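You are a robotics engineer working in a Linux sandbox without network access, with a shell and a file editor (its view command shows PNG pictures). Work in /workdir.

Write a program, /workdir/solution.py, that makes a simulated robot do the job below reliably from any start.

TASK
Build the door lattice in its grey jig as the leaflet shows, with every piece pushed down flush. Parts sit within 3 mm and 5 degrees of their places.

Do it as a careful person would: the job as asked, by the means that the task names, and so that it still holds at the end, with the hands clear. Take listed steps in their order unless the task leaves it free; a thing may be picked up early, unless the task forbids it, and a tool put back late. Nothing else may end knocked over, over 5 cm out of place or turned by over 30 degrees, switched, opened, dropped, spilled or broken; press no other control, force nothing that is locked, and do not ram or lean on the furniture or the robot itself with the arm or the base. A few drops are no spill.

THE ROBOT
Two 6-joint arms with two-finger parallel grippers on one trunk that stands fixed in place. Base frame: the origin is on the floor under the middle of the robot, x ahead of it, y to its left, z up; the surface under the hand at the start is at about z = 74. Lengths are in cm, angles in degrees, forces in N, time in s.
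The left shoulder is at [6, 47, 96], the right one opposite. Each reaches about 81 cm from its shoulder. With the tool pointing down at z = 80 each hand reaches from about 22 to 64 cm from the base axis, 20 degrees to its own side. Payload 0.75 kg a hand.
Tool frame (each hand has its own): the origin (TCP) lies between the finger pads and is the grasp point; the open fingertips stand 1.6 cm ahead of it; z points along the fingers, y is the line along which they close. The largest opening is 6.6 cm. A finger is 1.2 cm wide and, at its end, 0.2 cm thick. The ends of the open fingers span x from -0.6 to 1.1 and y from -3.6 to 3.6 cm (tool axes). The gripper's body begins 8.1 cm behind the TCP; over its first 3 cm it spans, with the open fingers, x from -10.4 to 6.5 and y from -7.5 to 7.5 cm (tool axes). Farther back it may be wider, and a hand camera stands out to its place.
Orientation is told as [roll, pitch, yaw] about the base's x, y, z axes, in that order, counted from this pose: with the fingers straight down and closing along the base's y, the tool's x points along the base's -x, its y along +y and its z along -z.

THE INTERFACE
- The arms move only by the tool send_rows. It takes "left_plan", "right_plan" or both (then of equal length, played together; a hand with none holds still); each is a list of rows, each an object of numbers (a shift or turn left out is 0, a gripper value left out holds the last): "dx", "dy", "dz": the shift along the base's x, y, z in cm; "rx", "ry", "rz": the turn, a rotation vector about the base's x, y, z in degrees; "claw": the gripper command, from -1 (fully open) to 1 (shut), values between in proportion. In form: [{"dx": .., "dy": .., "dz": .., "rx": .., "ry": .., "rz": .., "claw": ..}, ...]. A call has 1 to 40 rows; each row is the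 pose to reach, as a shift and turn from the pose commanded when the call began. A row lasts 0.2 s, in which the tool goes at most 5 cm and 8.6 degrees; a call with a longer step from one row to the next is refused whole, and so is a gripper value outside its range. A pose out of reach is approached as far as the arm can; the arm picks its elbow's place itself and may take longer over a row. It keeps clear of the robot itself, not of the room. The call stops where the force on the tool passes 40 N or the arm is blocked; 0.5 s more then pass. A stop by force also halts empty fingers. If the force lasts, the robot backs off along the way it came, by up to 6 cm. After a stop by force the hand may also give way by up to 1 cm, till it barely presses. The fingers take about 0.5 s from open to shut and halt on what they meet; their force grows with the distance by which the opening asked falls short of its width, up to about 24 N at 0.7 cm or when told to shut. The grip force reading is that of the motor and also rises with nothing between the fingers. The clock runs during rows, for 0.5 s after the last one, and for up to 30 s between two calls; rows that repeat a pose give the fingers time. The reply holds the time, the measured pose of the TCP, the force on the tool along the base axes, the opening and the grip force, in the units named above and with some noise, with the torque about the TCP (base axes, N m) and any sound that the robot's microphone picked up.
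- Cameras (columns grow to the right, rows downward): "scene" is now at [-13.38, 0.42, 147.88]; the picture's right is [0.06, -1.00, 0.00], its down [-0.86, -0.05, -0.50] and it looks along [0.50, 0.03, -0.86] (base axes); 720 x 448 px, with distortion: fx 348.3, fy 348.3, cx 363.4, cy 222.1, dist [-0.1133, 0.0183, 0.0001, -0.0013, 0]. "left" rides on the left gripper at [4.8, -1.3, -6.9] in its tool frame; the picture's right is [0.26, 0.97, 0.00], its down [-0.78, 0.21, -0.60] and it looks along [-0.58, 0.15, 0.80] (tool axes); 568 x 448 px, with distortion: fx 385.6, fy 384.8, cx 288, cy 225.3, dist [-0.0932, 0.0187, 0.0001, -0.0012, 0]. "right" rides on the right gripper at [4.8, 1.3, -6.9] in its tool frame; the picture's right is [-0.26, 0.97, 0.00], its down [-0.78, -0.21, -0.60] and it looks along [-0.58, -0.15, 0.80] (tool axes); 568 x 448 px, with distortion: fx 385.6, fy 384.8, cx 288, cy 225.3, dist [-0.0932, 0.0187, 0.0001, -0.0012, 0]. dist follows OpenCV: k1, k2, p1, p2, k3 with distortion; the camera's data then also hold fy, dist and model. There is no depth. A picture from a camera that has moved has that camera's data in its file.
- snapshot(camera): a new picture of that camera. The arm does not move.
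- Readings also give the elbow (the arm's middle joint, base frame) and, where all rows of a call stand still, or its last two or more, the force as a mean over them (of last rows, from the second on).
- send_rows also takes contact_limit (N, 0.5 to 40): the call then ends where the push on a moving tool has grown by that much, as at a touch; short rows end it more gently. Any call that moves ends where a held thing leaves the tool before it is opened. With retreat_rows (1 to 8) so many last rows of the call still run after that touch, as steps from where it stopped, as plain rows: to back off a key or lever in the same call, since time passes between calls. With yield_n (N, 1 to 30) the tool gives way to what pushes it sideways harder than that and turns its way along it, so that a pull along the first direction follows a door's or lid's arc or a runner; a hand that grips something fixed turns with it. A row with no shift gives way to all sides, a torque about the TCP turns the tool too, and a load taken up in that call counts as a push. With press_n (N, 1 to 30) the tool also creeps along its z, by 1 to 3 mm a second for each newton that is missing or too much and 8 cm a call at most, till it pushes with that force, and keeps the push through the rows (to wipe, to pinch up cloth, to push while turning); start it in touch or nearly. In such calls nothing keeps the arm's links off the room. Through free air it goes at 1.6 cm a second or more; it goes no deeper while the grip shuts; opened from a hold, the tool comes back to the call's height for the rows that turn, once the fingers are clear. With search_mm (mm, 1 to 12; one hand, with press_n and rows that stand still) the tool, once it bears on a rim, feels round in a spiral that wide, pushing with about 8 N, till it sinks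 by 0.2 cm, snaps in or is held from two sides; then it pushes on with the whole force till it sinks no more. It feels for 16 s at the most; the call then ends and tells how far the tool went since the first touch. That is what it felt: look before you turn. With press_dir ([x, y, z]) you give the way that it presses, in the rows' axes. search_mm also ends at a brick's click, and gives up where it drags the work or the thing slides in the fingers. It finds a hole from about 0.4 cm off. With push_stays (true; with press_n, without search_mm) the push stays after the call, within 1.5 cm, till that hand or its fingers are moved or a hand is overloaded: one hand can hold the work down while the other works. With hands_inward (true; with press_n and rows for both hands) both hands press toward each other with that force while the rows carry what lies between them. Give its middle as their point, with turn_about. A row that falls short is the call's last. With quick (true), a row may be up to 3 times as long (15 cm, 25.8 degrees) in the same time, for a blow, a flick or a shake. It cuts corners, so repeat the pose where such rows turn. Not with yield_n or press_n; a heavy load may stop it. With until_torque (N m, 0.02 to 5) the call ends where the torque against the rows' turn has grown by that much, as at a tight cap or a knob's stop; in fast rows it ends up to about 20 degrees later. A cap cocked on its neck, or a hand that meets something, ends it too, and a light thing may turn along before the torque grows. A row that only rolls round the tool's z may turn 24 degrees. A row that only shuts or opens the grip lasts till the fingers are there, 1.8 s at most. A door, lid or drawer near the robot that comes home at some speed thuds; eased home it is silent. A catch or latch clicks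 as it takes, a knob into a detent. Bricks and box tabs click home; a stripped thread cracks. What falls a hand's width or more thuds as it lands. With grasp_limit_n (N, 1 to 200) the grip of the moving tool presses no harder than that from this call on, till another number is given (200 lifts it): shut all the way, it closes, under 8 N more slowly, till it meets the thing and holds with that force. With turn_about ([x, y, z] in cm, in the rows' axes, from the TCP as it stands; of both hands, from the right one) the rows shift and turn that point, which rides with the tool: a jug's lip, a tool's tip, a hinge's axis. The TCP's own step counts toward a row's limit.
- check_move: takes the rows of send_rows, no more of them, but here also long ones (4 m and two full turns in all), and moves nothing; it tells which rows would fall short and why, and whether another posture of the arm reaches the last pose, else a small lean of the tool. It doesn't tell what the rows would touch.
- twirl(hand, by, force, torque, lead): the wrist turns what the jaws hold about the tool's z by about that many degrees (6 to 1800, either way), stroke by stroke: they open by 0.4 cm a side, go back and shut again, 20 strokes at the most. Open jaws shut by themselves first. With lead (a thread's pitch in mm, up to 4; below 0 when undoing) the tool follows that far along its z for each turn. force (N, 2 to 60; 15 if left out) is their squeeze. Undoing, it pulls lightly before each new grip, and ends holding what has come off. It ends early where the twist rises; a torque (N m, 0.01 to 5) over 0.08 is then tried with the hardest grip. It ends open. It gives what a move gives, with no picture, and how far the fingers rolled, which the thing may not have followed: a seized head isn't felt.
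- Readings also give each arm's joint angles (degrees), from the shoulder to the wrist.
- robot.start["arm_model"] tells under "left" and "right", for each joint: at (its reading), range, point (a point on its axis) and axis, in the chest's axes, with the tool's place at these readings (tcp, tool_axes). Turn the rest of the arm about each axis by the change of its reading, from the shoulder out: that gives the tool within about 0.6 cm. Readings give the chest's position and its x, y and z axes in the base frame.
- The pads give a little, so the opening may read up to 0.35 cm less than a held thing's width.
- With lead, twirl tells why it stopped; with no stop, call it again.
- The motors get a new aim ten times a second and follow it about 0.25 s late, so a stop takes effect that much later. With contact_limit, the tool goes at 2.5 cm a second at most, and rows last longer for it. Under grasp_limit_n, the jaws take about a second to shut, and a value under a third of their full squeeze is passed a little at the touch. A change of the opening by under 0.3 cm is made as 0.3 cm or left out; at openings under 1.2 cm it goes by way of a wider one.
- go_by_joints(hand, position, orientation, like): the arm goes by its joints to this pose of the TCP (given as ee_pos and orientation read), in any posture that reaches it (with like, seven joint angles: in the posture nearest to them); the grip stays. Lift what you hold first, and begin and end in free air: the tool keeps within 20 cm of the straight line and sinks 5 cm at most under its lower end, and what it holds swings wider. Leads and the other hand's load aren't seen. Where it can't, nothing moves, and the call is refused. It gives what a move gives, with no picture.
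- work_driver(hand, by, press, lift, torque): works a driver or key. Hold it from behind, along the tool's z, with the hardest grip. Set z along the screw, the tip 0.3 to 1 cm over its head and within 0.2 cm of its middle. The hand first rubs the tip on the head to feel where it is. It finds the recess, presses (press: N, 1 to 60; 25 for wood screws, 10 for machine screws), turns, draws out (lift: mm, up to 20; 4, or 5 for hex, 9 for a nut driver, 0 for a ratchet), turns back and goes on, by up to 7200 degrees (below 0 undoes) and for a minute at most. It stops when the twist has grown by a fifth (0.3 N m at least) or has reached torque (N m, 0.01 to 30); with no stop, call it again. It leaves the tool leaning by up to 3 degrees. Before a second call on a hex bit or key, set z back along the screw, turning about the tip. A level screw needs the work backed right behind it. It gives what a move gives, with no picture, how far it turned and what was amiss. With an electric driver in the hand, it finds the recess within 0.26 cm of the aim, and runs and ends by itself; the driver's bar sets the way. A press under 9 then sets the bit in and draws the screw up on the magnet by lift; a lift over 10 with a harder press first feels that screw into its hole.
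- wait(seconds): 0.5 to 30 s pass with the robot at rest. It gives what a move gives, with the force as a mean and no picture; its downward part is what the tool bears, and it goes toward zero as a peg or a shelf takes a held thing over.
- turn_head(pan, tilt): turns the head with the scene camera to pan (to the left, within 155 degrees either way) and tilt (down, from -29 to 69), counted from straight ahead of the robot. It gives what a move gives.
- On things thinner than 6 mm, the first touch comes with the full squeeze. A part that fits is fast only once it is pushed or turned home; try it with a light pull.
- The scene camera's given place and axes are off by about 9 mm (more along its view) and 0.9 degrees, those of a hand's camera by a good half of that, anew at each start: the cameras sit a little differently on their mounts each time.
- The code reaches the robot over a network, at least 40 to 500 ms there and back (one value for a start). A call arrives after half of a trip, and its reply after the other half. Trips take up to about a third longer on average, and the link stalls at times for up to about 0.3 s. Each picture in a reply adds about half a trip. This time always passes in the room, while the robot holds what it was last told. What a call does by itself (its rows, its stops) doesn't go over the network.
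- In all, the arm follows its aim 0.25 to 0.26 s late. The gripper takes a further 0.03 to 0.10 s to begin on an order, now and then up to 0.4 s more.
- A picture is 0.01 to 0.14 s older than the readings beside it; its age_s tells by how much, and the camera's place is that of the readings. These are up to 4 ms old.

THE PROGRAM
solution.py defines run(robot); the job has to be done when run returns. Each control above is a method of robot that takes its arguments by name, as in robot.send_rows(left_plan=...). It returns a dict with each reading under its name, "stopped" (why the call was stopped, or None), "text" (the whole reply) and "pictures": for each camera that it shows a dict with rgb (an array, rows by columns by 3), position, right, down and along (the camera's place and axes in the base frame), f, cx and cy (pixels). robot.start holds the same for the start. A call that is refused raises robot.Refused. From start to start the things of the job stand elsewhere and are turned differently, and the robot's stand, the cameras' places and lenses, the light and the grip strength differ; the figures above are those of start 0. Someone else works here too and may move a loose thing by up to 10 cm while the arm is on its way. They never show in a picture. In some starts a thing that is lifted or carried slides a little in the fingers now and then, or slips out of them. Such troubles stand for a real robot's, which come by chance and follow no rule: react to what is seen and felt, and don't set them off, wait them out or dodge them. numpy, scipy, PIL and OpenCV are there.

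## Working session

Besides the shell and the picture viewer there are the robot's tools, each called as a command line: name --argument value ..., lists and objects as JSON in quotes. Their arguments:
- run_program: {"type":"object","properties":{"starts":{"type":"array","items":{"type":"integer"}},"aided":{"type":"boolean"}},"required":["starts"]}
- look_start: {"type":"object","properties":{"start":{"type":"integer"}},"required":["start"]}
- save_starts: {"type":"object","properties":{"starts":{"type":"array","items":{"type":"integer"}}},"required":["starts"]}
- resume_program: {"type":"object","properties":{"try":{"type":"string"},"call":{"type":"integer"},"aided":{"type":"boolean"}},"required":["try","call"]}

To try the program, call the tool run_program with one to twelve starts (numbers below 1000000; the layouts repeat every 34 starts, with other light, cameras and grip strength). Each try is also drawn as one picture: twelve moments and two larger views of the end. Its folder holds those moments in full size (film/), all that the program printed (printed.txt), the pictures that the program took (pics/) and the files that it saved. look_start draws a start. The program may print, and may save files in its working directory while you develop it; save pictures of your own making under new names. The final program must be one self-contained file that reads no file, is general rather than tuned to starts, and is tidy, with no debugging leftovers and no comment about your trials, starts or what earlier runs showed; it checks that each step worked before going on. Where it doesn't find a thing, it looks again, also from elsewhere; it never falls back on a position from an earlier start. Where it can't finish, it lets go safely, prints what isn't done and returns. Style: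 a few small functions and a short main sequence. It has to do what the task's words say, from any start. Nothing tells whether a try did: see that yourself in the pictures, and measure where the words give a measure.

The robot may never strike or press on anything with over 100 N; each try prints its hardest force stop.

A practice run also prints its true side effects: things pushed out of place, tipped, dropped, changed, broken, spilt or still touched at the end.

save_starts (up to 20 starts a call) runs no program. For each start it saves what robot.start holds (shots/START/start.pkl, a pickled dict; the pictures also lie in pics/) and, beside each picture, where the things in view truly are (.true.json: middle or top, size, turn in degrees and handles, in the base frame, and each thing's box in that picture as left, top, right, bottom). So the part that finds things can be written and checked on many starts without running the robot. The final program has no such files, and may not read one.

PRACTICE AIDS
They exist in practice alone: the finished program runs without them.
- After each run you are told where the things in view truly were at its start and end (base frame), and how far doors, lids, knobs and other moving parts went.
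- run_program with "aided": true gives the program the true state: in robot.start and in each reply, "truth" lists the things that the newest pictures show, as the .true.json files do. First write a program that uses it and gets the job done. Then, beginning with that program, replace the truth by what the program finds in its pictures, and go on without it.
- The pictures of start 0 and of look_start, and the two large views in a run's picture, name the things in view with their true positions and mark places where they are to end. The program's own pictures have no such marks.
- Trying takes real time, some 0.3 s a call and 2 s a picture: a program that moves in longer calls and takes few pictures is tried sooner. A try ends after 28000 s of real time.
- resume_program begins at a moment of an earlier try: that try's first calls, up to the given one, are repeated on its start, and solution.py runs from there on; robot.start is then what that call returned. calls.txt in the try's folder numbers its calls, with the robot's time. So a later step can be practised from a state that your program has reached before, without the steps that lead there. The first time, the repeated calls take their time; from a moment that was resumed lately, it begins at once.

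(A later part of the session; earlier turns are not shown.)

```bash
cd /workdir && cat src/30_arm.py src/40_survey.py
```

```text
# ------------------------------------------------------------------------------------ the arms

DOWN = np.diag([-1.0, 1.0, -1.0, 1.0])
UPPER_ARM, FOREARM, HAND = (5.955, 0, 30), 30.0, 19.98
FULL_OPENING = 6.6
ROW_KEYS = ('dx', 'dy', 'dz', 'rx', 'ry', 'rz')
MODEL_SPREAD = np.r_[[2.5] * 6, 0.03, 0.15, [0.5] * 2, [2.0] * 3, 0.15, 0.15, [0.08] * 3, [0.4] * 3]
SOFTNESS = np.array([0.18, 0.18, 0.18, 0.87, 0.57, 2.0])
LOWEST_AIM, HIGHEST_AIM = [-174, -100, 13, -174, 4, -174], [174, 69.9, 176, 174, 125, 174]


def hand_pose(tip, yaw=0.0, lean=0.0, cross=0.0):
    """The tool with its fingertips at tip, turned by yaw, leaning ahead by lean and to its left by cross."""
    return pose(*tip, rz=yaw) @ pose(rx=cross) @ pose(ry=-lean) @ DOWN @ pose(*-TIP)


def links(q):
    """Elbow, wrist and tool, seen from the shoulder, for the six joint angles."""
    elbow = pose(rz=q[0]) @ pose(ry=q[1]) @ pose(*UPPER_ARM, ry=q[2])
    wrist = elbow @ pose(z=FOREARM, rz=q[3])
    return elbow, wrist, wrist @ pose(ry=q[4]) @ pose(z=HAND, rz=q[5])


def joint_angles(tool):
    """The joint angles for a tool pose seen from the shoulder; the arm is stretched if it is too far."""
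    wrist = tool[:3, 3] - HAND * tool[:3, 2]
    upper, crank = norm(UPPER_ARM), np.arctan2(UPPER_ARM[0], UPPER_ARM[2])
    bend = np.arccos(np.clip((wrist @ wrist - upper ** 2 - FOREARM ** 2) / (2 * upper * FOREARM), -1, 1))
    tilt = np.arctan2(norm(wrist[:2]), wrist[2]) - np.arctan2(FOREARM * np.sin(bend), upper + FOREARM * np.cos(bend))
    waist, shoulder, elbow = heading(wrist), np.degrees(tilt - crank), np.degrees(bend + crank)
    M = inv(pose(rz=waist) @ pose(ry=shoulder + elbow)) @ tool
    return np.array([waist, shoulder, elbow, heading(M[:2, 2]), np.degrees(np.arccos(np.clip(M[2, 2], -1, 1))),
                     heading((-M[2, 0], M[2, 1]))])


def slack(q):
    """How many degrees the arm stays inside the range in which it moves well."""
    return min(70 - q[1], (q[2] - 18) / 2, 165 - q[2], 120 - abs(q[3]), (q[4] - 12) / 2, 120 - q[4], 168 - abs(q[5]))


def sag(q, softness):
    """How far shoulder, elbow and wrist give under the arm's own weight."""
    elbow, wrist, tool = links(q)
    hand = tool[:3, 3] - 9 * tool[:3, 2]
    out = pose(rz=q[0])[:3, 0]
    weight = np.cross(hand - wrist[:3, 3], (0, 0, -0.07))
    loads = (0.14 * wrist[:3, 3] @ out - 8, 0.11 * (wrist - elbow)[:3, 3] @ out - 3.3,
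             weight @ wrist[:3, 2], weight @ wrist[:3, 1])
    return np.r_[0, softness * loads, 0]


def droop_and_friction(q):
    """How far each joint hangs from its aim, and how much farther friction holds it back."""
    load = sag(q, np.ones(4))
    return ([0, 1.467, 0.615, 0.03, -0.05, -0.05] + load * [0, 0.166, 0.132, 0.87, 0.565, 0],
            [0.28, 0.83, 0.37, 0.12, 0.06, 0.23] + load * [0, 0.052, 0, 0, 0.2, 0])


def fingers(tool, opening, finger=FINGER_SHADE):
    return [(finger, tool @ pose(y=opening / 2)), (finger, tool @ pose(y=-opening / 2) @ np.diag([1, -1, 1, 1]))]


class Arm:
    """One arm. Its joint readings are off, so it learns from its camera where its hand truly is."""

    def __init__(self, robot, side):
        self.robot, self.side, self.sign = robot, side, 1 if side == 'left' else -1
        start = robot.start
        self.shoulder = np.add(start['chest position'], start['arm_model'][side]['point'][1]).round()
        self.note(start)
        self.aim, self.strain, self.stopped = self.q.copy(), np.zeros(6), False
        self.given_camera = inv(self.read_tool(self.q)) @ View(start['pictures'][side]).read
        self.camera = self.given_camera
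        self.jig, self.model, self.sightings = np.eye(4), np.zeros(len(MODEL_SPREAD)), []

    def note(self, reply):
        axes = Rotation.from_euler('xyz', reply[f'{self.side}_orientation'], degrees=True).as_matrix()
        self.q = joint_angles(frame(axes, reply[f'{self.side}_ee_pos'] - self.shoulder) @ DOWN)
        self.opening, self.posture = reply[f'{self.side}_grip_width'], list(reply[f'{self.side}_joint angles'])

    def read_tool(self, q):
        return pose(*self.shoulder) @ links(q)[2]

    def mount(self, model):
        """The shoulder in the jig's frame."""
        return inv(self.jig) @ pose(*self.shoulder + model[10:13], *model[13:15])

    def tool(self, q=None, model=None):
        """Where the tool truly is, now or at other joint readings."""
        q, model = self.q if q is None else q, self.model if model is None else model
        return self.mount(model) @ links(q + model[:6] + sag(q, model[6:10]))[2] @ pose(*model[15:])

    def joints(self, tool):
        """The joint readings at which the tool truly has this pose."""
        q = joint_angles(inv(self.mount(self.model)) @ tool @ inv(pose(*self.model[15:]))) - self.model[:6]
        return q - sag(q, self.model[6:10])

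    def tip(self):
        return carry(self.tool(), TIP)

    def learn(self, view):
        """Fits the arm's errors to all that its camera has seen, this view included."""
        def residuals(model):
            return np.concatenate([change(self.tool(q, model), tool) / ([0.03] * 3 + [0.08] * 3)
                                   for q, tool in self.sightings] + [model / MODEL_SPREAD])

        self.sightings.append((self.q, view.at @ inv(self.camera)))
        self.model = least_squares(residuals, self.model, loss='soft_l1', f_scale=2, x_scale=MODEL_SPREAD, max_nfev=12).x

    def snapshot(self):
        """A new picture of the hand's camera, placed where the arm believes it is."""
        view = View(self.robot.snapshot(camera=self.side)['pictures'][self.side])
        view.at = self.tool() @ self.camera
        view.shades = fingers(self.tool(), self.opening)
        return view

    def order(self, control, **arguments):
        try:
            reply = getattr(self.robot, control)(**arguments)
        except self.robot.Refused as refusal:
            raise Trouble(f'the {self.side} arm refused: {refusal}')
        self.note(reply)
        return reply

    def send(self, aims, opening=None, **options):
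        """Plays rows of joint aims and notes where the arm got to."""
        rows = [self.aim]
        for aim in np.clip(aims, LOWEST_AIM, HIGHEST_AIM):
            step = change(self.read_tool(rows[-1]), self.read_tool(aim))
            rows += list(np.linspace(rows[-1], aim, int(max(norm(step[:3]) / 4, norm(step[3:]) / 7.5)) + 2)[1:])
        for first in range(1, len(rows), 40):
            start, batch = self.read_tool(self.aim), rows[first:first + 40]
            plan = [dict(zip(ROW_KEYS, change(start, self.read_tool(q)).tolist())) for q in batch]
            if opening is not None:
                plan[0]['claw'] = float(np.clip(1 - 2 * opening / FULL_OPENING, -1, 1))
            reply = self.order('send_rows', **{f'{self.side}_plan': plan}, **options)
            self.aim = batch[-1]
            if reply['stopped'] or 'out of reach' in reply['text']:
                self.aim, self.strain, self.stopped = self.q, np.zeros(6), True
                raise Trouble(f'the {self.side} arm was stopped')

    def jump(self, tool):
        """Goes by the joints through free air; after it the aim is known exactly."""
        q = self.joints(tool)
        goal = self.read_tool(q)
        angles = Rotation.from_matrix((goal @ DOWN)[:3, :3]).as_euler('xyz', degrees=True)
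        self.order('go_by_joints', hand=self.side, position=goal[:3, 3].tolist(), orientation=angles.tolist(), like=self.posture)
        self.aim, self.strain, self.stopped = q, np.zeros(6), False

    def recover(self):
        """After a stop, lifts the hand and makes sure of its aim again."""
        if self.stopped:
            self.move(self.above(7), pace=1)
            self.jump(self.tool())

    def inward(self, tool):
        return unit((self.mount(self.model) - tool)[:3, 3] * [1, 1, 0])

    def in_reach(self, tool):
        """The pose, drawn toward the shoulder as far as it must be."""
        inward = self.inward(tool)
        for _ in range(80):
            q = self.joints(tool)
            if q[1] < 70.2 and q[2] > 16:
                break
            tool = pose(*0.2 * inward) @ tool
        return tool

    def path(self, start, goal, pace, rows=1):
        """Joint readings along the straight way of the fingertips, at about pace cm a row; the wrist rolls the way it can."""
        first, last = self.joints(start)[5], self.joints(goal)[5]
        start, goal = start @ pose(*TIP, rz=-first), goal @ pose(*TIP, rz=-last)
        step = change(start, goal)
        turn = norm(step[3:] + (last - first) * start[:3, 2])
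        count = int(np.ceil(max(norm(step[:3]) / pace, turn / min(6, 4 * pace), rows)))
        return [self.joints(self.in_reach(changed(start, step * k) @ pose(rz=first + (last - first) * k) @ pose(*-TIP)))
                for k in np.arange(1, count + 1) / count]

    def led(self, way, forces=(0, 0, 0)):
        """Aims that run ahead of the joint readings in a way by as much as friction holds each joint back.

        With forces (N), they run farther ahead, so that the fingertips come to push like that."""
        droop, friction = droop_and_friction(self.q)
        aims, last = [], self.q
        lead = np.clip((self.aim - self.strain + droop - last) / friction, -1, 1)
        for q, self.strain in zip(way, np.broadcast_to(forces, (len(way), 3)) @ self.levers(way[-1]).T * SOFTNESS):
            droop, friction = droop_and_friction(q)
            lead, last = np.clip(lead + (q - last) / 0.04, -1, 1), q
            aims.append(q + lead * friction - droop + self.strain)
        return aims

    def levers(self, q):
        """The torque on each joint for a force of 1 N at the fingertips, along each axis."""
        tips = [carry(self.tool(q + step), TIP) for step in np.r_[np.zeros((1, 6)), np.eye(6)] * np.degrees(0.001)]
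        return 10 * (tips[1:] - tips[0])

    def move(self, *tools, pace=2.0, opening=None):
        """Moves through these poses, to within some millimetres."""
        way, start = [], self.tool()
        for tool in tools:
            way += self.path(start, tool, pace)
            start = tool
        self.send(self.led(way), opening)

    def above(self, level):
        """The tool straight above where it is, with its fingertips at least at a level."""
        return raised(self.tool(), max(level - self.tip()[2], 0))

    def grip(self, opening, rows=3, **options):
        self.send([self.aim] * rows, opening, **options)

    def settle(self, tool, within, tries=4):
        """Comes down on a pose in free air, and sets the fingertips right to within so much along the tool's axes."""
        shift = np.zeros(3)
        for _ in range(tries):
            self.move(pose(*shift) @ raised(tool, 0.3), pose(*shift) @ tool, pace=0.15)
            miss = self.tip() - carry(tool, TIP)
            print('      settle', miss)  # DEBUG
            if norm(miss @ tool[:3, :3] / within * [1, 1, 0.7]) < 1:
                break
            shift -= 0.5 * miss

    def rest(self):
        """Takes the strain off the joints, so that they do not creep."""
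        self.send([self.aim] * 2)

    def body(self):
        """The hand, as it hides things from the other cameras."""
        return fingers(self.tool(), self.opening) + [(PALM, self.tool())]


# ------------------------------------------------------------------------------------ finding the bench

def find_jig(view, things):
    """The jig's pose in the base frame, from a picture of the scene camera; None if it does not show."""
    grid, table = 0.25, 74.0
    xs, ys = np.arange(15, 105, grid), np.arange(-70, 75, grid)
    top = view.from_above(xs, ys, table + 1.5)
    brightness = top.sum(2) + 1
    wood = np.clip(12 * (top[..., 0] - top[..., 2]) / brightness, -1, 1) * (brightness > 150)
    offsets = np.stack(np.meshgrid(np.arange(-24, 24, grid), np.arange(-36, 50, grid), [0], indexing='ij'), -1)[:, :, 0]
    best = []
    for yaw in np.arange(-15, 15.1, 1.5):
        x, y, _ = np.moveaxis(carry(pose(rz=-yaw), offsets), -1, 0)
        pattern = sum(weight * ((x > x0 - m) & (x < x1 + m) & (y > y0 - m) & (y < y1 + m))
                      for x0, x1, y0, y1 in TRAYS for weight, m in ((2, 0), (-1, 2.5)))
        _, score, _, (column, row) = cv2.minMaxLoc(cv2.matchTemplate(wood, pattern.astype(np.float32), cv2.TM_CCORR))
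        best.append((score, xs[row] + 24, ys[column] + 36, yaw))
    _, x, y, yaw = max(best)
    view.at = inv(pose(x, y, table - TABLE, rz=yaw)) @ view.read
    search_camera(view, things, [1, 1, 1.5, 0.3, 0.3, 1], blur=3)
    if fit_camera(view, things, (2,) * 6, (3, 2, 2)) < 0.5:
        return None
    jig = six(view.read @ inv(view.at))
    sight = jig[:3] - view.read[:3, 3]
    return pose(*view.read[:3, 3] + sight * (table - TABLE - view.read[2, 3]) / sight[2], rz=jig[5])


def find_fingers(arm):
    """Finds where the hand's camera sits, from the fingertips in its picture."""
    backdrop = (Shape('jig', [box(-200, 200, -200, 200, 20, 21)]), np.eye(4))
    for opening in (6.6, 5.5, 4.5):
        arm.grip(opening)
        view = arm.snapshot()
        view.at, view.shades = arm.given_camera, []
        things = fingers(np.eye(4), arm.opening, FINGER_POINT) + [backdrop]
        for spread, blur in ((0.7, 25), (0.25, 6)):
            search_camera(view, things, [spread] * 3 + [0.01] * 3, blur)
        if fit_camera(view, things, [0.5] * 3 + [0.15] * 3, (6, 3, 2, 2)) > 0.48:
            arm.camera = view.at
            return arm.grip(FULL_OPENING)
    raise Trouble(f'the {arm.side} camera does not show its fingers')


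SURVEY = [((-8, 8, 14), -35, 10, 0), ((-8, 4, 9), -10, 15, -10), ((2, 6, 7), -40, 38, 0), ((-2, 10, 7), -90, 25, 15),
          ((-6, 2, 6), 0, 35, 0), ((-9, 8, 6), -70, 0, 0), ((-14, 14, 8), -20, 0, 0), ((-12, 24, 9), -50, 15, 0)]


def calibrate(arm, things):
    """Looks at the jig from a round of poses, and learns from that where the hand truly is."""
    for (x, y, z), yaw, lean, cross in SURVEY:
        arm.move(hand_pose((x, y * arm.sign, z), yaw * arm.sign, lean, cross * arm.sign))
        if arm.camera is arm.given_camera:
            find_fingers(arm)
        view = arm.snapshot()
        doubt = 0.5 ** len(arm.sightings)
        if doubt > 0.1:
            search_camera(view, things, np.array([1.6] * 3 + [3.0] * 3) * doubt, max(12 * doubt, 4))
        share = fit_camera(view, things, (1,) * 3 + (2,) * 3, (5, 3, 2))
        if share > 0.55:
            arm.learn(view)
    if len(arm.sightings) < 5:
        raise Trouble(f'the {arm.side} camera does not show the jig')
```

```bash
cd /workdir && cat src/50_holds.py src/60_bench.py
```

```text
# ------------------------------------------------------------------------------------ ways to hold

CARRY_LEVEL, DECK_EDGE = 3.0, 22.8
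HAND_CORNERS = [(6.5, 0, -5.7), (0, 7.7, -8), (0, -7.7, -8), (-10.4, 0, -10.3)]
FINGER_POINTS = np.linspace(*(np.r_[ring, (ring[::2] + ring[1::2]) / 2] for ring in finger_blocks()[0]), 6).reshape(-1, 3)


class Hold:
    """A way to hold a piece: the tool's pose in the piece's frame, and the width between the pads."""

    def __init__(self, roll, tip, yaw, lean, span, gap, cost):
        self.roll, self.side = roll, pose(rx=roll)
        self.tool = self.side @ raised(hand_pose(tip, yaw, lean), 0.48 * np.sin(np.radians(lean)))
        self.span, self.gap, self.is_tight, self.cost = span, gap, gap < 0.6, cost + (lean / 25) ** 2
        self.in_lap, self.key = yaw % 180 == 90 and tip[0] > 0, (roll, *np.round(tip[:2], 1).tolist(), yaw, lean)


def holds(piece, roll):
    """Holds from the side that the roll turns up; those from the top lie on the piece's +x half.

    They go across the piece; or, with a finger in an upturned lap, along it, so that the hand may lean across."""
    strip, (width, height) = piece.kind == 'strip', piece.section(roll)
    level = max(height / 2 - 1.05, 0.05 - height / 2)
    spots = [1.0 * piece.laps_up, 1.4, 2.0, 2.7] if strip else [0, 1.5, 5.2, 6.7, 8.0]
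    for lean in (0, 10, 20, 25, 30, 34, 38, 41, 44):
        ahead = 0.45 * np.cos(np.radians(lean)) * min(lean / 20, 1)
        for way in (1, -1):
            if piece.is_ring:
                for back in (0, 0.7, 1.3):
                    yield Hold(roll, (0, -way * back, level), 90 * way, lean, width, 1.4, back)
                yield Hold(roll, (0, 0, level), 45 * way, lean, RING_FLATS, 0.68, 8)
                continue
            for x in [sign * x for x in spots[1:] for sign in (1, -1)] if roll else spots:
                yield Hold(roll, (x, 0, level), 90 - 90 * way, lean, width, 1.2, abs(x) / (3 if strip else 6))
            if piece.laps_up and not roll:
                start, end = (width / 2 + PLAY if strip else lap_cuts()[-1]), piece.length / 2
                yield Hold(0, ((start + end) / 2, way * ahead, 0.1), 90 * way, lean, end - start, 0.5 if strip else 0.7, 10)


def askew(piece, along=0.0, aside=0.0, up=0.0, swing=0.0, tilt=0.0):
    """A pose close to a place. Its far end may swing aside and tilt up by some more cm."""
    end = pose(piece.length / 2)
    pitch, yaw = np.degrees([tilt / piece.length, -swing / piece.length])
    return pose(along, aside, up) @ end @ pose(ry=pitch, rz=yaw) @ inv(end)


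def room(arm, tool):
    """How far inside its range the arm is at a pose; less than nothing if its hand is too near the bench or the robot."""
    corners = carry(tool, HAND_CORNERS)
    for (x, y, z), (ahead, _, _) in zip(corners, carry(arm.jig, corners)):
        ground = 0.7 if max(abs(x), abs(y)) < 15.5 else -0.2 if x > -15.5 else TABLE + HEIGHT
        if z < ground + 0.25 or z < 8 and ahead < DECK_EDGE - 0.6 * max(z, 0):
            return -1
    return slack(arm.joints(tool))


def effort(arm, tool):
    """How awkward a pose is for an arm."""
    least = room(arm, tool)
    if least <= 0:
        return np.inf
    stretched = least < 6 and room(arm, pose(*-0.5 * arm.inward(tool)) @ tool) < 0
    return 4 / (least + 1) + 2 * stretched + abs(arm.joints(tool)[5]) / 150


def inside(things, points, margin=0.0):
    """Which of the points lie in any of the things."""
    found = np.zeros(len(points), bool)
    for shape, at in things:
        local = carry(inv(at), points)
        for normals, offsets in shape.planes:
            found |= (local @ normals.T < offsets + margin).all(1)
    return found


def clashes(things, tool, opening, margin=0.0):
    """Whether the fingers would be in something."""
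    points = np.concatenate([carry(at, FINGER_POINTS - (0, 0, 0.15)) for _, at in fingers(tool, opening)])
    return inside(things, points, margin).any()


class Leg:
    """One trip of a piece in one hand; turn tells which of its like ends or sides is held."""

    def __init__(self, cost=np.inf, arm=None, hold=None, turn=None, goal=None):
        self.cost, self.arm, self.hold, self.turn, self.goal = cost, arm, hold, turn, goal


def best_leg(arms, piece, roll, source, goals, things=()):
    """The cheapest arm and hold that reach a piece both at the source and at one of the goals."""
    best = Leg()
    for hold in sorted(holds(piece, roll), key=lambda hold: hold.cost):
        for arm in arms if hold.cost < best.cost else ():
            last, k = min((effort(arm, raised(goal, 0.8) @ hold.tool), k) for k, goal in enumerate(goals))
            for turn in piece.turns[:1 if roll else None] if hold.cost + last < best.cost else ():
                grasp = source @ turn @ hold.tool
                cost = hold.cost + last + effort(arm, grasp) + 0.3 * piece.tried.count((arm.side, hold.key))
                if cost < best.cost and not clashes(things, grasp, hold.span + hold.gap):
                    best = Leg(cost, arm, hold, turn, goals[k])
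    return best


def stopovers(piece, roll, yaws):
    """Poses on the free mat in front of the jig, which both arms reach."""
    return [pose(-20 + piece.is_bar, 0, TABLE + piece.section(roll)[1] / 2, rz=yaw) @ pose(rx=-roll)
            for yaw in yaws if yaw % 180 == 90 or not piece.is_bar]


def onward_legs(bench, arms, piece, roll, source, things):
    """The best trip of a piece straight to its place, and those by way of the mat."""
    if roll:
        return [best_leg(arms, piece, roll, source, stopovers(piece, roll, (0, 90, 180, 270)), things)]
    legs = [best_leg(arms, piece, 0, source, piece.alike(piece.place), things)]
    for stop in stopovers(piece, 0, (90, 0, 45, 135)) if legs[0].cost > 7 else ():
        legs.append(best_leg(arms, piece, 0, source, piece.alike(stop), things))
        legs[-1].cost += 3 + best_leg(bench.arms, piece, 0, stop, piece.alike(piece.place)).cost
    return legs


def next_roll(roll):
    return 0 if roll % 180 else 90


def meeting_legs(bench, piece, roll):
    """For each arm, the best trip that shows the other hand the next side of a fallen piece."""
    legs = []
    for arm in bench.arms:
        yaw = 0 if (roll - next_roll(roll)) * arm.sign < 0 else 180
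        meeting = pose(-19, 0, CARRY_LEVEL, rx=45 * arm.sign) @ pose(rz=yaw) @ pose(rx=-next_roll(roll))
        legs.append(best_leg([arm], piece, roll, piece.untwisted(), [meeting], bench.things(piece)))
    return legs


def cheapest(piece, legs):
    """The best of some legs, or None if none of them will do."""
    leg = min(legs, key=lambda leg: leg.cost)
    if leg.cost == np.inf:
        return None
    piece.tried.append((leg.arm.side, leg.hold.key))
    print(piece.name, leg.arm.side, leg.hold.key, leg.goal[:3, 3], round(leg.cost, 1))  # DEBUG
    return leg


# ------------------------------------------------------------------------------------ the bench

SURE = 0.77
LOOKOUTS = [(14, -33), (-18, -28), (0, -35), (0, 0), (-20, 0), (0, -18), (0, 26), (-20, 24), (-5, -48)]


class Bench:
    """The two arms and what they know of the pieces."""

    def __init__(self, robot):
        self.robot, self.pieces = robot, kit()
        self.arms = [Arm(robot, 'left'), Arm(robot, 'right')]

    def things(self, but=None):
        return BENCH + [(piece.shape, piece.at) for piece in self.pieces if piece is not but and not piece.lost]

    def other(self, arm):
        return self.arms[arm is self.arms[0]]

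    def park(self, arm):
        """Takes a hand out of the way."""
        rest = hand_pose((-20, 36 * arm.sign, 18), -20 * arm.sign)
        arm.recover()
        if norm(change(arm.tool(), rest)[:3]) > 3:
            arm.move(arm.above(8), rest, pace=3)

    def clear(self):
        """Lets go of whatever the hands may hold, and takes them away."""
        for arm in sorted(self.arms, key=lambda arm: arm.tip()[2]):
            for _ in range(3):
                with suppress(Trouble):
                    arm.grip(min(arm.opening + 0.6, FULL_OPENING))
                    self.park(arm)
                    break

    def survey(self):
        """Finds the jig, and lets each arm learn its way about it."""
        for arm in self.arms:
            arm.jump(hand_pose((36, 38 * arm.sign, 96), -20 * arm.sign))
        for pan, tilt in ((0, 48), (-6, 42), (6, 54), (0, 36)):
            self.robot.turn_head(pan=pan, tilt=tilt)
            jig = find_jig(View(self.robot.snapshot(camera='scene')['pictures']['scene']), self.things())
            if jig is not None:
                break
        else:
            raise Trouble('the jig does not show')
        for arm in self.arms:
            arm.jig = jig
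        for arm in self.arms:
            calibrate(arm, self.things())
            self.park(arm)

    def watch(self, arm, point, distance=30):
        """Turns a free hand's camera on a point."""
        way = (point - arm.mount(arm.model)[:3, 3]) * [1, 1, 0]
        back, height = norm(way) - np.clip(norm(way) - 0.83 * distance, 24, 56), 8 + 0.28 * distance
        tool = hand_pose((0, 0, 0), 0, np.clip(heading((height, back)) - 36, -20, 30))
        tool = pose(rz=heading(way) - heading((tool @ arm.camera)[:3, 2])) @ tool
        tool = pose(*point - back * unit(way) + (0, 0, height) - (tool @ arm.camera)[:3, 3]) @ tool
        if norm(change(arm.tool(), tool)[:3]) > 1.5 or arm.opening < 6:
            if arm.tip()[2] < 3:
                arm.move(arm.above(4), pace=1)
            arm.move(arm.above(5), tool, pace=3, opening=FULL_OPENING)

    def look(self, arm, piece):
        """A picture from a hand, with its camera placed by the other things that are known."""
        arm.rest()
        view = arm.snapshot()
        shades = view.shades + self.other(arm).body()
        view.shades = shades + [(piece.shape, piece.at)]
        first = view.at  # DEBUG
        share = fit_camera(view, self.things(piece), (0.04,) * 3 + (0.1,) * 3, (3, 2))
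        print('    look', arm.side, round(share, 2), six(inv(first) @ view.at))  # DEBUG
        view.shades = shades
        return view

    def views(self, piece, point, distance=30):
        """Pictures of a point from both hands."""
        for arm in sorted(self.arms, key=lambda arm: norm(arm.tip() - point)):
            self.watch(arm, point, distance)
        return [self.look(arm, piece) for arm in self.arms]

    def could_lie(self, piece, at):
        """Whether the piece, in this pose, would rest on something and not be buried in another one."""
        things, core = self.things(piece), carry(at, piece.core)
        return inside(things, core - (0, 0, 0.5), 0.6).any() and inside(things[len(BENCH):], core, 0.1).mean() < 0.5

    def measure(self, piece, views, guesses, spread, least=SURE):
        """Looks for the piece near some guessed poses; gives the share of its edges that show, or 0 if too few do."""
        at, share = locate(views, self.things(piece), piece.shape, guesses, spread)
        print('    measure', piece.name, round(share, 2), six(inv(guesses[0]) @ at), six(at))  # DEBUG
        keep(piece.name, views, self.things(piece) + [(piece.shape, at)])  # DEBUG
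        if share <= least or piece.lost and not self.could_lie(piece, at):
            return 0
        piece.at = at
        return share

    def confirm(self, piece, arm):
        """Makes sure, from close by, that the piece still lies where it did."""
        self.park(self.other(arm))
        self.watch(arm, piece.at[:3, 3], 24 if piece.is_bar else 18)
        guesses = [piece.at @ pose(rx=roll) for roll in ((0, 180) if piece.strayed and not piece.is_ring else (0,))]
        least = 0.45 if piece.strayed else 0.7
        piece.lost = not self.measure(piece, [self.look(arm, piece)], guesses, piece.spread(0.3, 0.2, 0.02), least)
        piece.strayed = False
        return not piece.lost

    def inspect(self, piece):
        """Sees how the piece sits in its place."""
        views = self.views(piece, piece.place[:3, 3])
        guesses = [raised(piece.place, height) for height in (0, 0.45, 0.9, 1.35)] + [piece.at]
        piece.lost = not (self.measure(piece, views, guesses, piece.spread(0.2, 0.1, 0.35)) or
                          self.measure(piece, views, guesses, piece.spread(0.6, 0.5, 0.5)))
        if not piece.lost and piece.is_flush():
            piece.at = raised(piece.place, max(piece.misfit()[1].mean(), 0))

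    def seek(self, piece, x, y):
        """Seeks the piece's colour around a point; gives the views, and the poses in which it may lie there."""
        for _ in range(2):
            views = self.views(piece, np.array([x, y, -0.5]))
            maps = [evidence(view, self.things(piece), piece.kind) for view in views]
            at, score = search_colour(views, maps, piece.core, pose(x, y, -0.5), np.array([8, 8, 1, 3, 4, 60]))
            print('    seek', piece.name, round(x, 1), round(y, 1), round(score, 2), six(at))  # DEBUG
            if score < 0.4:
                return views, []
            if norm(at[:2, 3] - (x, y)) < 5:
                break
            x, y = at[:2, 3]
        rolls = (0,) if piece.is_ring else range(0, 360, 90 if piece.is_bar else 45)
        return views, [at @ pose(along, rx=roll) for roll in rolls for along in ((-1.5, 0, 1.5) if piece.is_bar else (0,))]

    def find(self, piece):
        """Looks for a piece where it was last known to be, then around there, then all over the mat."""
        last, spread = piece.at[:2, 3], piece.spread(0.6, 0.5, 0.5)
        below = pose(*last, -0.9, rz=heading(piece.at[:2, 0]))
        best = self.measure(piece, self.views(piece, below[:3, 3]), [below, piece.at], spread, 0.65)
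        for x, y in [last, *LOOKOUTS] if best < SURE else ():
            views, guesses = self.seek(piece, x, y)
            if guesses:
                best = self.measure(piece, views, guesses, spread + (0, 0, 0, 6, 0, 0), best or 0.55) or best
            if best:
                break
        piece.lost, piece.strayed = not best, True
        if piece.lost:
            raise Trouble(f'{piece.name} is nowhere to be seen')
```

```bash
cd /workdir && cat src/70_moves.py src/80_main.py
```

```text
# ------------------------------------------------------------------------------------ handling a piece

PADS = pose(*TIP - (0, 0, 0.5))
SLIDE = np.array([0.3, 0.05, 0.3, 0.2, 3, 0.2])
KEEP_OFF = Shape('robot', [box(-2.3, 2.3, -3, 3, -3, 3)])


class Grip:
    """A piece in a hand, on its way to the goal of a leg."""

    def __init__(self, bench, piece, leg):
        self.bench, self.piece, self.arm, self.hold = bench, piece, leg.arm, leg.hold
        self.turn, self.goal, self.held = leg.turn, leg.goal, inv(leg.hold.tool)
        self.place, self.push = {}, dict(ahead=0, left=0, down=0)

    def backed(self, tool, by):
        """A pose of the tool, drawn back from the side on which it holds the piece."""
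        return pose(*by * (tool @ self.held @ self.hold.side)[:3, 2]) @ tool

    def thread(self, grasp):
        """Leads a finger into the lap, as the hand's camera shows it, on the slant of the finger's back; gives the grasp."""
        arm, piece = self.arm, self.piece
        arm.rest()
        view = arm.snapshot()
        at, share = locate([view], self.bench.things(piece), piece.shape, [piece.at], piece.spread(0.2, 0.12, 0.12))
        print('    thread', piece.name, round(share, 2), six(inv(piece.at) @ at), six(at))  # DEBUG
        keep(piece.name, [view], self.bench.things(piece) + [(piece.shape, at)])  # DEBUG
        outward = (grasp @ self.held)[:3, 0]
        if share > 0.55:
            grasp = pose(*outward * (outward @ (at - piece.at)[:3, 3])) @ grasp
        entry = pose(*0.05 * outward) @ grasp
        arm.settle(self.backed(entry, 1.1), (0.25, 0.08, 0.2), tries=7)
        arm.move(self.backed(entry, 0.45), pose(*0.15 * outward) @ grasp, pace=0.15)
        print('      threaded', six(inv(arm.tool()) @ grasp), arm.opening)  # DEBUG
        return grasp

    def close(self, source):
        """Closes the fingers on the piece."""
        arm, hold = self.arm, self.hold
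        grasp = source @ self.turn @ hold.tool
        arm.move(arm.above(4), self.backed(grasp, max(CARRY_LEVEL + 1 - source[2, 3], 4)), self.backed(grasp, 2),
                 opening=hold.span + hold.gap)
        arm.settle(self.backed(grasp, 1.3), 0.2)
        if hold.is_tight:
            grasp = self.thread(grasp)
        else:
            arm.move(grasp, pace=0.2)
        arm.grip(0, rows=5, grasp_limit_n=200)
        self.held = pose(*six(inv(arm.tool()) @ grasp) * [1, 0, 1, 0, 1, 0]) @ self.held
        print('      gripped', arm.opening, six(inv(arm.tool()) @ grasp))  # DEBUG
        self.check()

    def lift(self):
        self.arm.move(raised(self.arm.tool(), 1), pace=0.3)
        self.follow()
        self.arm.move(raised(self.arm.tool(), max(CARRY_LEVEL - self.piece.at[2, 3], 0)), pace=1)

    def holds_it(self):
        return -0.3 < self.arm.opening - self.hold.span < 0.15

    def check(self):
        if not self.holds_it():
            raise Trouble(f'{self.piece.name} is not in the fingers')

    def bring(self):
        """Carries the piece above its goal; gives whether the hand could set it there as it now holds it."""
        arm, above = self.arm, raised(self.goal, CARRY_LEVEL - self.goal[2, 3]) @ inv(self.held)
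        extra = 0 if norm(change(arm.tool(), above)[:2]) < 1.5 else 3 if self.piece.is_bar else 1
        arm.move(raised(arm.tool(), max(CARRY_LEVEL + extra - (arm.tool() @ self.held)[2, 3], 0)), raised(above, extra), above)
        if not self.sight() and self.piece.is_bar:
            return False
        tool = raised(self.goal, 0.8) @ inv(self.held)
        return room(arm, pose(*0.25 * arm.inward(tool)) @ tool) > -0.5

    def sight(self):
        """Sees with both cameras how the piece lies in the fingers, between which it may slide and pivot."""
        bench, piece = self.bench, self.piece
        self.check()
        bench.watch(bench.other(self.arm), self.goal[:3, 3] + (0, 0, 1.5), 33)
        self.follow()
        views = [bench.look(arm, piece) for arm in (bench.other(self.arm), self.arm)]
        self.check()
        pads, between = views[1].at @ inv(self.arm.camera) @ PADS, inv(PADS) @ self.held
        at, share = max((locate(views, bench.things(piece), piece.shape.moved(between), [pads], SLIDE * k)
                         for k in (1, 3)), key=lambda fit: fit[1])
        seen = share > (0.52 if piece.is_bar else 0.4)
        print('    sight', piece.name, round(share, 2), six(inv(pads) @ at), six(at @ between))  # DEBUG
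        keep(piece.name, views, bench.things(piece) + [(piece.shape, at @ between)])  # DEBUG
        if seen:
            self.held = inv(self.arm.tool()) @ at @ between
            self.follow()
        return seen

    def follow(self):
        self.piece.at = self.arm.tool() @ self.held

    def tool(self):
        side = self.hold.side
        return self.goal @ side @ askew(self.piece, **self.place) @ inv(self.held @ side)

    def is_last(self):
        return norm((self.goal - self.piece.place)[:3, 3]) < 0.01

    def offset(self):
        return six(inv(self.goal) @ self.arm.tool() @ self.held)

    def height(self):
        """How far the piece stands above its goal, at the fingers."""
        spot = inv(self.held) @ pose(*TIP)
        return (self.arm.tool() @ self.held @ spot - self.goal @ spot)[2, 3]

    def force(self):
        return self.goal[:3, :3] @ [self.push['ahead'], self.push['left'], -self.push['down']]

    def hover(self, **place):
        self.place, self.push = place, dict(ahead=0, left=0, down=0)
        self.arm.settle(self.tool(), 0.15)

    def go(self, pace=0.15, **steps):
        """Steers the piece through places near its goal, and with pushes (N); gives its height."""
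        way, forces = [], []
        for values in np.broadcast(*steps.values(), [0]):
            start, force = self.tool(), self.force()
            for name, value in zip(steps, values):
                (self.push if name in self.push else self.place)[name] = value
            rows = self.arm.path(start, self.tool(), pace, 1 + norm(self.force() - force) / 3)
            way += rows
            forces += list(np.linspace(force, self.force(), len(rows) + 1)[1:])
        self.arm.send(self.arm.led(way, forces))
        print('      go', *[f'{k}={np.array(v).round(2)}' for k, v in steps.items()], '->', self.offset(), round(self.height(), 2))  # DEBUG
        return self.height()

    def work_down(self, level, tries, crosswise=True, press=3.0):
        """Pushes the piece down to a level; where it sticks, it is rubbed to and fro ever harder."""
        size, strokes = 0, np.array([[1, -1, 0, 0, 0], [0, 0, 1, -1, 0]] if crosswise else [[1, -1, 0], [0, 0, 0]])
        for _ in range(tries):
            before = self.height()
            if before < level:
                break
            self.go(up=max(before - 0.15, -0.1), down=press)
            if size:
                rub = min(0.5 * (size + 1), 2.2) * strokes
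                self.go(along=0.2 * strokes[0], aside=0.2 * strokes[1], ahead=rub[0], left=rub[1], pace=0.1)
            size += self.height() > before - 0.1
        return self.height() < level

    def ease(self):
        self.go(up=self.height(), ahead=0, left=0, down=0)

    def loosen(self):
        self.arm.grip(self.hold.span + 0.22)

    def shake_down(self, up=None):
        """Pushes the loose bar from side to side between the fingers, so that it drops where it fits."""
        self.go(up=up or 0.3 - carry(self.goal @ inv(self.held), TIP)[2] + 0.48 * abs(self.hold.tool[2, 0]),
                aside=[0, 0.4, -0.4, 0.35, -0.35, 0], swing=[0, 0, 0, 0.2, 0.2, 0], pace=0.18)

    def let_go(self):
        self.arm.grip(self.hold.span + (0.2 if self.hold.is_tight else 0.5))
        self.arm.move(self.backed(self.arm.tool(), 2.5), pace=0.4)


def set_down(grip):
    grip.bring()
    grip.hover(up=0.4)
    grip.go(up=-0.15, pace=0.1)
    grip.piece.at = grip.goal


def seat_lower_bar(grip):
    """One end drops in first; the bar is pushed home against it, always to the left, and the other end follows."""
    left = np.sign(grip.goal[1, 0])
    grip.hover(along=-0.25 * left, up=1.2)
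    grip.loosen()
    grip.shake_down()
    grip.arm.grip(0, rows=5, grasp_limit_n=5)
    grip.go(along=[0.4 * left, 0.1 * left])
    grip.loosen()
    grip.shake_down()


def seat_far_bar(grip):
    """Held by one end, the bar feels for the far pocket first, then for the near one."""
    grip.hover(along=0.3, up=1.5, tilt=-0.2)
    grip.go(up=1.4, swing=[0, 0.7, -0.7, 0.4, 0], tilt=[-0.9, -1.0, -1.2, -1.4, -1.4], pace=0.05)
    grip.go(along=-0.35, up=1.3, tilt=-1.3)
    for _ in range(4):
        if grip.go(up=0.3, tilt=-0.3, aside=[0, 0.6, -0.6, 0], swing=[0, -0.6, 0.6, 0]) < 0.25:
            break


def seat_upper_bar(grip):
    """The laps feel for those of the lower bars; slow sweeps to the side bring these into line."""
    grip.hover(up=1.9)
    grip.work_down(1.0, 4)
    for aside in (0.3, -0.3, 0.45, -0.45, 0.6, -0.6):
        if grip.height() < 1.1:
            break
        grip.go(up=grip.height() - 0.2, down=2.5, aside=aside, pace=0.05)
    grip.go(aside=0, pace=0.05)
    grip.work_down(1.0, 3)
    grip.ease()


def seat_in_cell(grip):
    """Lowered level into its cell, the piece is rubbed till it sinks into the mouth of its joints."""
    grip.hover(up=2.0)
    grip.go(up=1.05, pace=0.1)
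    grip.work_down(1.3, 5, press=2)
    grip.ease()


def insert(grip):
    """Brings a piece into its joints; gives whether it may be let go there."""
    piece = grip.piece
    for _ in range(3):
        if not grip.bring():
            break
        if piece.is_bar:
            (seat_upper_bar if not piece.laps_up else seat_far_bar if grip.hold.in_lap else seat_lower_bar)(grip)
            piece.at = grip.goal
            return True
        seat_in_cell(grip)
        grip.sight()
        if piece.has_entered():
            return True
    return False


def put_aside(grip):
    """Sets a piece that has shifted in the fingers down on the mat, to be taken anew."""
    grip.arm.recover()
    grip.bench.park(grip.bench.other(grip.arm))
    goals = stopovers(grip.piece, grip.hold.roll, range(0, 360, 45))
    grip.goal = min(goals, key=lambda goal: effort(grip.arm, goal @ inv(grip.held)))
    set_down(grip)


def hand_over(giver):
    """The other hand takes a fallen piece from its next side, a quarter turn nearer to upright; gives its grip."""
    bench, piece = giver.bench, giver.piece
    giver.bring()
    busy = piece.at @ pose(carry(inv(giver.held), TIP)[0])
    leg = cheapest(piece, onward_legs(bench, [bench.other(giver.arm)], piece, next_roll(giver.hold.roll), piece.at,
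                                      [(KEEP_OFF, busy)]))
    if not leg:
        raise Trouble(f'the other hand does not reach {piece.name}')
    taker = Grip(bench, piece, leg)
    try:
        taker.close(piece.at)
    except Trouble:
        taker.let_go()
        raise
    giver.let_go()
    bench.park(giver.arm)
    return taker


def carry_piece(bench, piece):
    """Takes a piece one leg nearer to its place."""
    roll = piece.roll()
    leg = cheapest(piece, meeting_legs(bench, piece, roll) if roll else
                   onward_legs(bench, bench.arms, piece, 0, piece.untwisted(), bench.things(piece)))
    if not leg:
        return shove(bench, piece)
    if not bench.confirm(piece, leg.arm) or piece.roll() != roll:
        return
    grip, placed = Grip(bench, piece, leg), False
    try:
        grip.close(piece.untwisted())
        grip.lift()
        checkpoint(piece.name + ' held', bench, grip)  # DEBUG
        if roll:
            grip = hand_over(grip)
        if not grip.is_last():
            set_down(grip)
        elif insert(grip):
            placed = True
        else:
            put_aside(grip)
    except Trouble:
        grip.follow()
        if not grip.holds_it():
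            raise
        put_aside(grip)
    grip.let_go()
    if placed:
        bench.inspect(piece)


# ------------------------------------------------------------------------------------ pushing flush

def pointers(arms, spot, yaws, best_yaw=0):
    """The arms and tool poses that press on a spot with the lowest edge of the fingertips, the most upright first."""
    ways = []
    for arm in arms:
        for lean in (0, 10, 15, 20, 25, 30, 35, 40, 44):
            for yaw in yaws:
                tool = hand_pose(spot, yaw, lean) @ pose(x=-0.48 * (lean > 0))
                least = min(room(arm, tool), room(arm, raised(tool, 2)))
                if least > 1.5:
                    ways.append((lean / 10 + 8 / least + abs((yaw - best_yaw + 90) % 180 - 90) / 200, arm, tool))
    return [way[1:] for way in sorted(ways, key=lambda way: way[0])]


def shoves(piece):
    """Spots behind the ends of a piece, each with a way along the jig's walls that leads out to the free mat."""
    middle, half = piece.at[:3, 3], piece.thickness() / 2
    for end in sorted(carry(piece.at, piece.ends), key=lambda end: -end[0]):
        back = pose(*end, rz=np.clip(90 * np.round(heading(end - middle) / 90), -90, 90))
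        ahead = -back[:3, 0]
        out = 18 - 6 * ahead[0] - (2 * middle - end) @ ahead if np.abs(middle[:2]).max() > 13 else 0
        for length, up, aside in product((max(out, 5), 4), np.linspace(0.1 - half, half - 0.15, 3), (0, 0.5, -0.5, 0.9, -0.9)):
            yield carry(back, (0.7 + half, aside, up)), length * ahead


def shove_paths(bench, piece):
    """Arms, and ways for their fingertips, that would meet the piece from behind and nothing else."""
    itself, others = [(piece.shape, piece.at)], bench.things(piece)
    for spot, way in shoves(piece):
        for arm, tool in pointers(bench.arms, spot, range(-90, 91, 30), heading(way) + 90)[:50]:
            steps = [pose(*share * way) @ tool for share in np.linspace(0, 1, int(norm(way)) + 2)]
            if (not clashes(itself, tool, 0) and any(clashes(itself, step, 0, -0.12) for step in steps[1:4]) and
                    all(room(arm, step) > 0 and not clashes(others, step, 0, 0.2) for step in steps)):
                yield arm, tool, way


def shove(bench, piece):
    """Where the fingers cannot get round a piece, their tips shove it to a better spot."""
    arm, tool, way = next(islice(shove_paths(bench, piece), piece.tried.count('shove'), None), (None,) * 3)
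    if arm is None:
        raise Trouble(f'no hand reaches {piece.name}')
    piece.tried.append('shove')
    print(piece.name, arm.side, 'drag', carry(tool, TIP), way, six(tool @ DOWN)[3:], 0)  # DEBUG
    bench.park(bench.other(arm))
    arm.move(arm.above(4), raised(tool, 6), raised(tool, 3), opening=0)
    arm.settle(raised(tool, 2.3), 0.12)
    arm.move(raised(tool, 0.9), pace=0.2)
    print('      dragging', change(raised(tool, 0.9), arm.tool()))  # DEBUG
    if change(tool, arm.tool())[2] > 1.3:
        raise Trouble(f'the fingers do not get behind {piece.name}')
    arm.move(tool, pace=0.2)
    arm.send(arm.led(arm.path(tool, pose(*way) @ tool, 0.4)), contact_limit=20)
    print('      dragged', change(pose(*way) @ tool, arm.tool()))  # DEBUG
    arm.move(pose(*-0.5 * unit(way)) @ raised(arm.tool(), 3), pace=0.5)
    piece.at, piece.lost = pose(*way - unit(way)) @ piece.at, True


def press(arm, tool, opening, height, most):
    """Comes down with the fingertips on a piece of some height, and pushes ever harder toward a pose."""
    arm.move(arm.above(4), raised(tool, 3.3), opening=opening)
    arm.settle(raised(tool, height + 0.5), 0.12)
    for force in (2, 9, 16, most, most):
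        way = arm.path(arm.tool(), raised(tool, max(height - 0.2, 0)), 0.15, 4)
        pushed = np.linalg.lstsq(arm.levers(way[-1]), arm.strain / SOFTNESS, rcond=None)[0]
        arm.send(arm.led(way, np.linspace(pushed, (0, 0, -force), len(way))))
        *stray, height = change(tool, arm.tool())[:3]
        print('      press', force, (arm.tool() - tool)[:3, 3])  # DEBUG
        if force > 15 and height < 0.08 or force > 5 and norm(stray) > 0.35:
            break
    arm.move(raised(tool, 3), pace=0.5)


def push(bench, piece, spot, most):
    """One push on a spot of the piece's top, or as near to it as a hand can reach."""
    both_tips = piece.is_ring and not spot.any()
    for share in (1,) if piece.is_ring else (1, 0.92, 0.85, 0.65, 0.45):
        top = share * spot + (0, 0, HEIGHT / 2)
        flush = carry(piece.place, top)
        for arm, tool in pointers(bench.arms, flush, (-45, 45) if both_tips else range(-90, 91, 15)):
            print('   push', piece.name, arm.side, top, six(tool @ DOWN)[3:], most)  # DEBUG
            bench.park(bench.other(arm))
            return press(arm, tool, 4.2 * both_tips, max(carry(piece.aligned(), top)[2] - flush[2], 0.1), most)


def push_spots(piece):
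    """Where to push next, as the piece then sits: first in the middle, then where it is highest or sticks."""
    def highest(out):
        return out * unit(piece.ends[piece.misfit()[1].argmax()])

    if np.ptp(piece.misfit()[1]) < 0.4:
        yield highest(0.8 if piece.kind == 'strip' and piece.laps_up else 0)
    if piece.is_bar and not piece.laps_up:
        for _ in range(2):
            joint = highest(OUTER)
            yield from (joint, -joint, 0 * joint)
            for _ in range(4):
                yield highest(INNER)
    else:
        for _ in range(5):
            yield highest(OUTER if piece.is_bar else 2.2)


def push_home(bench, piece):
    """Pushes, ever harder, and looks in turn; gives False if the piece does not give way."""
    for turn, spot in enumerate(push_spots(piece)):
        push(bench, piece, spot, min(26 + 2 * turn, 32))
        bench.inspect(piece)
        if piece.lost or piece.is_flush() or not piece.has_entered():
            return True
    return False


# ------------------------------------------------------------------------------------ the job

ATTEMPTS = 12


def push_risen(bench, pieces):
    """Looks over pieces that were put in, and pushes those down again that no longer sit flush."""
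    views = bench.views(bench.pieces[0], np.zeros(3), 38)
    for piece in pieces:
        bench.measure(piece, views, [piece.at, raised(piece.at, 0.45)], piece.spread(0.05, 0.05, 0.2), 0.7)
    for piece in pieces:
        if not piece.is_flush(0.2):
            print('RISEN', piece.name, piece.misfit())  # DEBUG
            bench.inspect(piece)
            if not piece.lost and not piece.is_flush():
                push_home(bench, piece)
            piece.lost = False


def install(bench, piece):
    """Does whatever the piece needs next, as the pictures show it, till it sits flush."""
    jammed = False
    for attempt in range(ATTEMPTS):
        try:
            if attempt == ATTEMPTS // 2:
                push_risen(bench, bench.pieces[:bench.pieces.index(piece)])
            if piece.lost:
                bench.find(piece)
            if piece.is_flush(0.28 if jammed else 0.17):
                return
            if piece.has_entered() and not jammed:
                jammed = not push_home(bench, piece)
            else:
                jammed = False
                carry_piece(bench, piece)
        except Trouble as trouble:
            print(f'{piece.name}: {trouble}')
            piece.lost = True
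            bench.clear()
    raise Trouble(f'{piece.name} does not go in')


def build(bench):
    try:
        for piece in bench.pieces:
            install(bench, piece)
            checkpoint(piece.name + ' done', bench)  # DEBUG
        push_risen(bench, bench.pieces)
    finally:
        bench.clear()


def run(robot):
    bench = Bench(robot)
    try:
        bench.survey()
        build(bench)
    except Trouble as trouble:
        print(f'Stopped: {trouble}.')
    left = [piece.name for piece in bench.pieces if piece.lost or not piece.is_flush(0.28)]
    print(f'Not flush in the jig: {", ".join(left)}.' if left else 'All pieces sit flush in the jig.')
```

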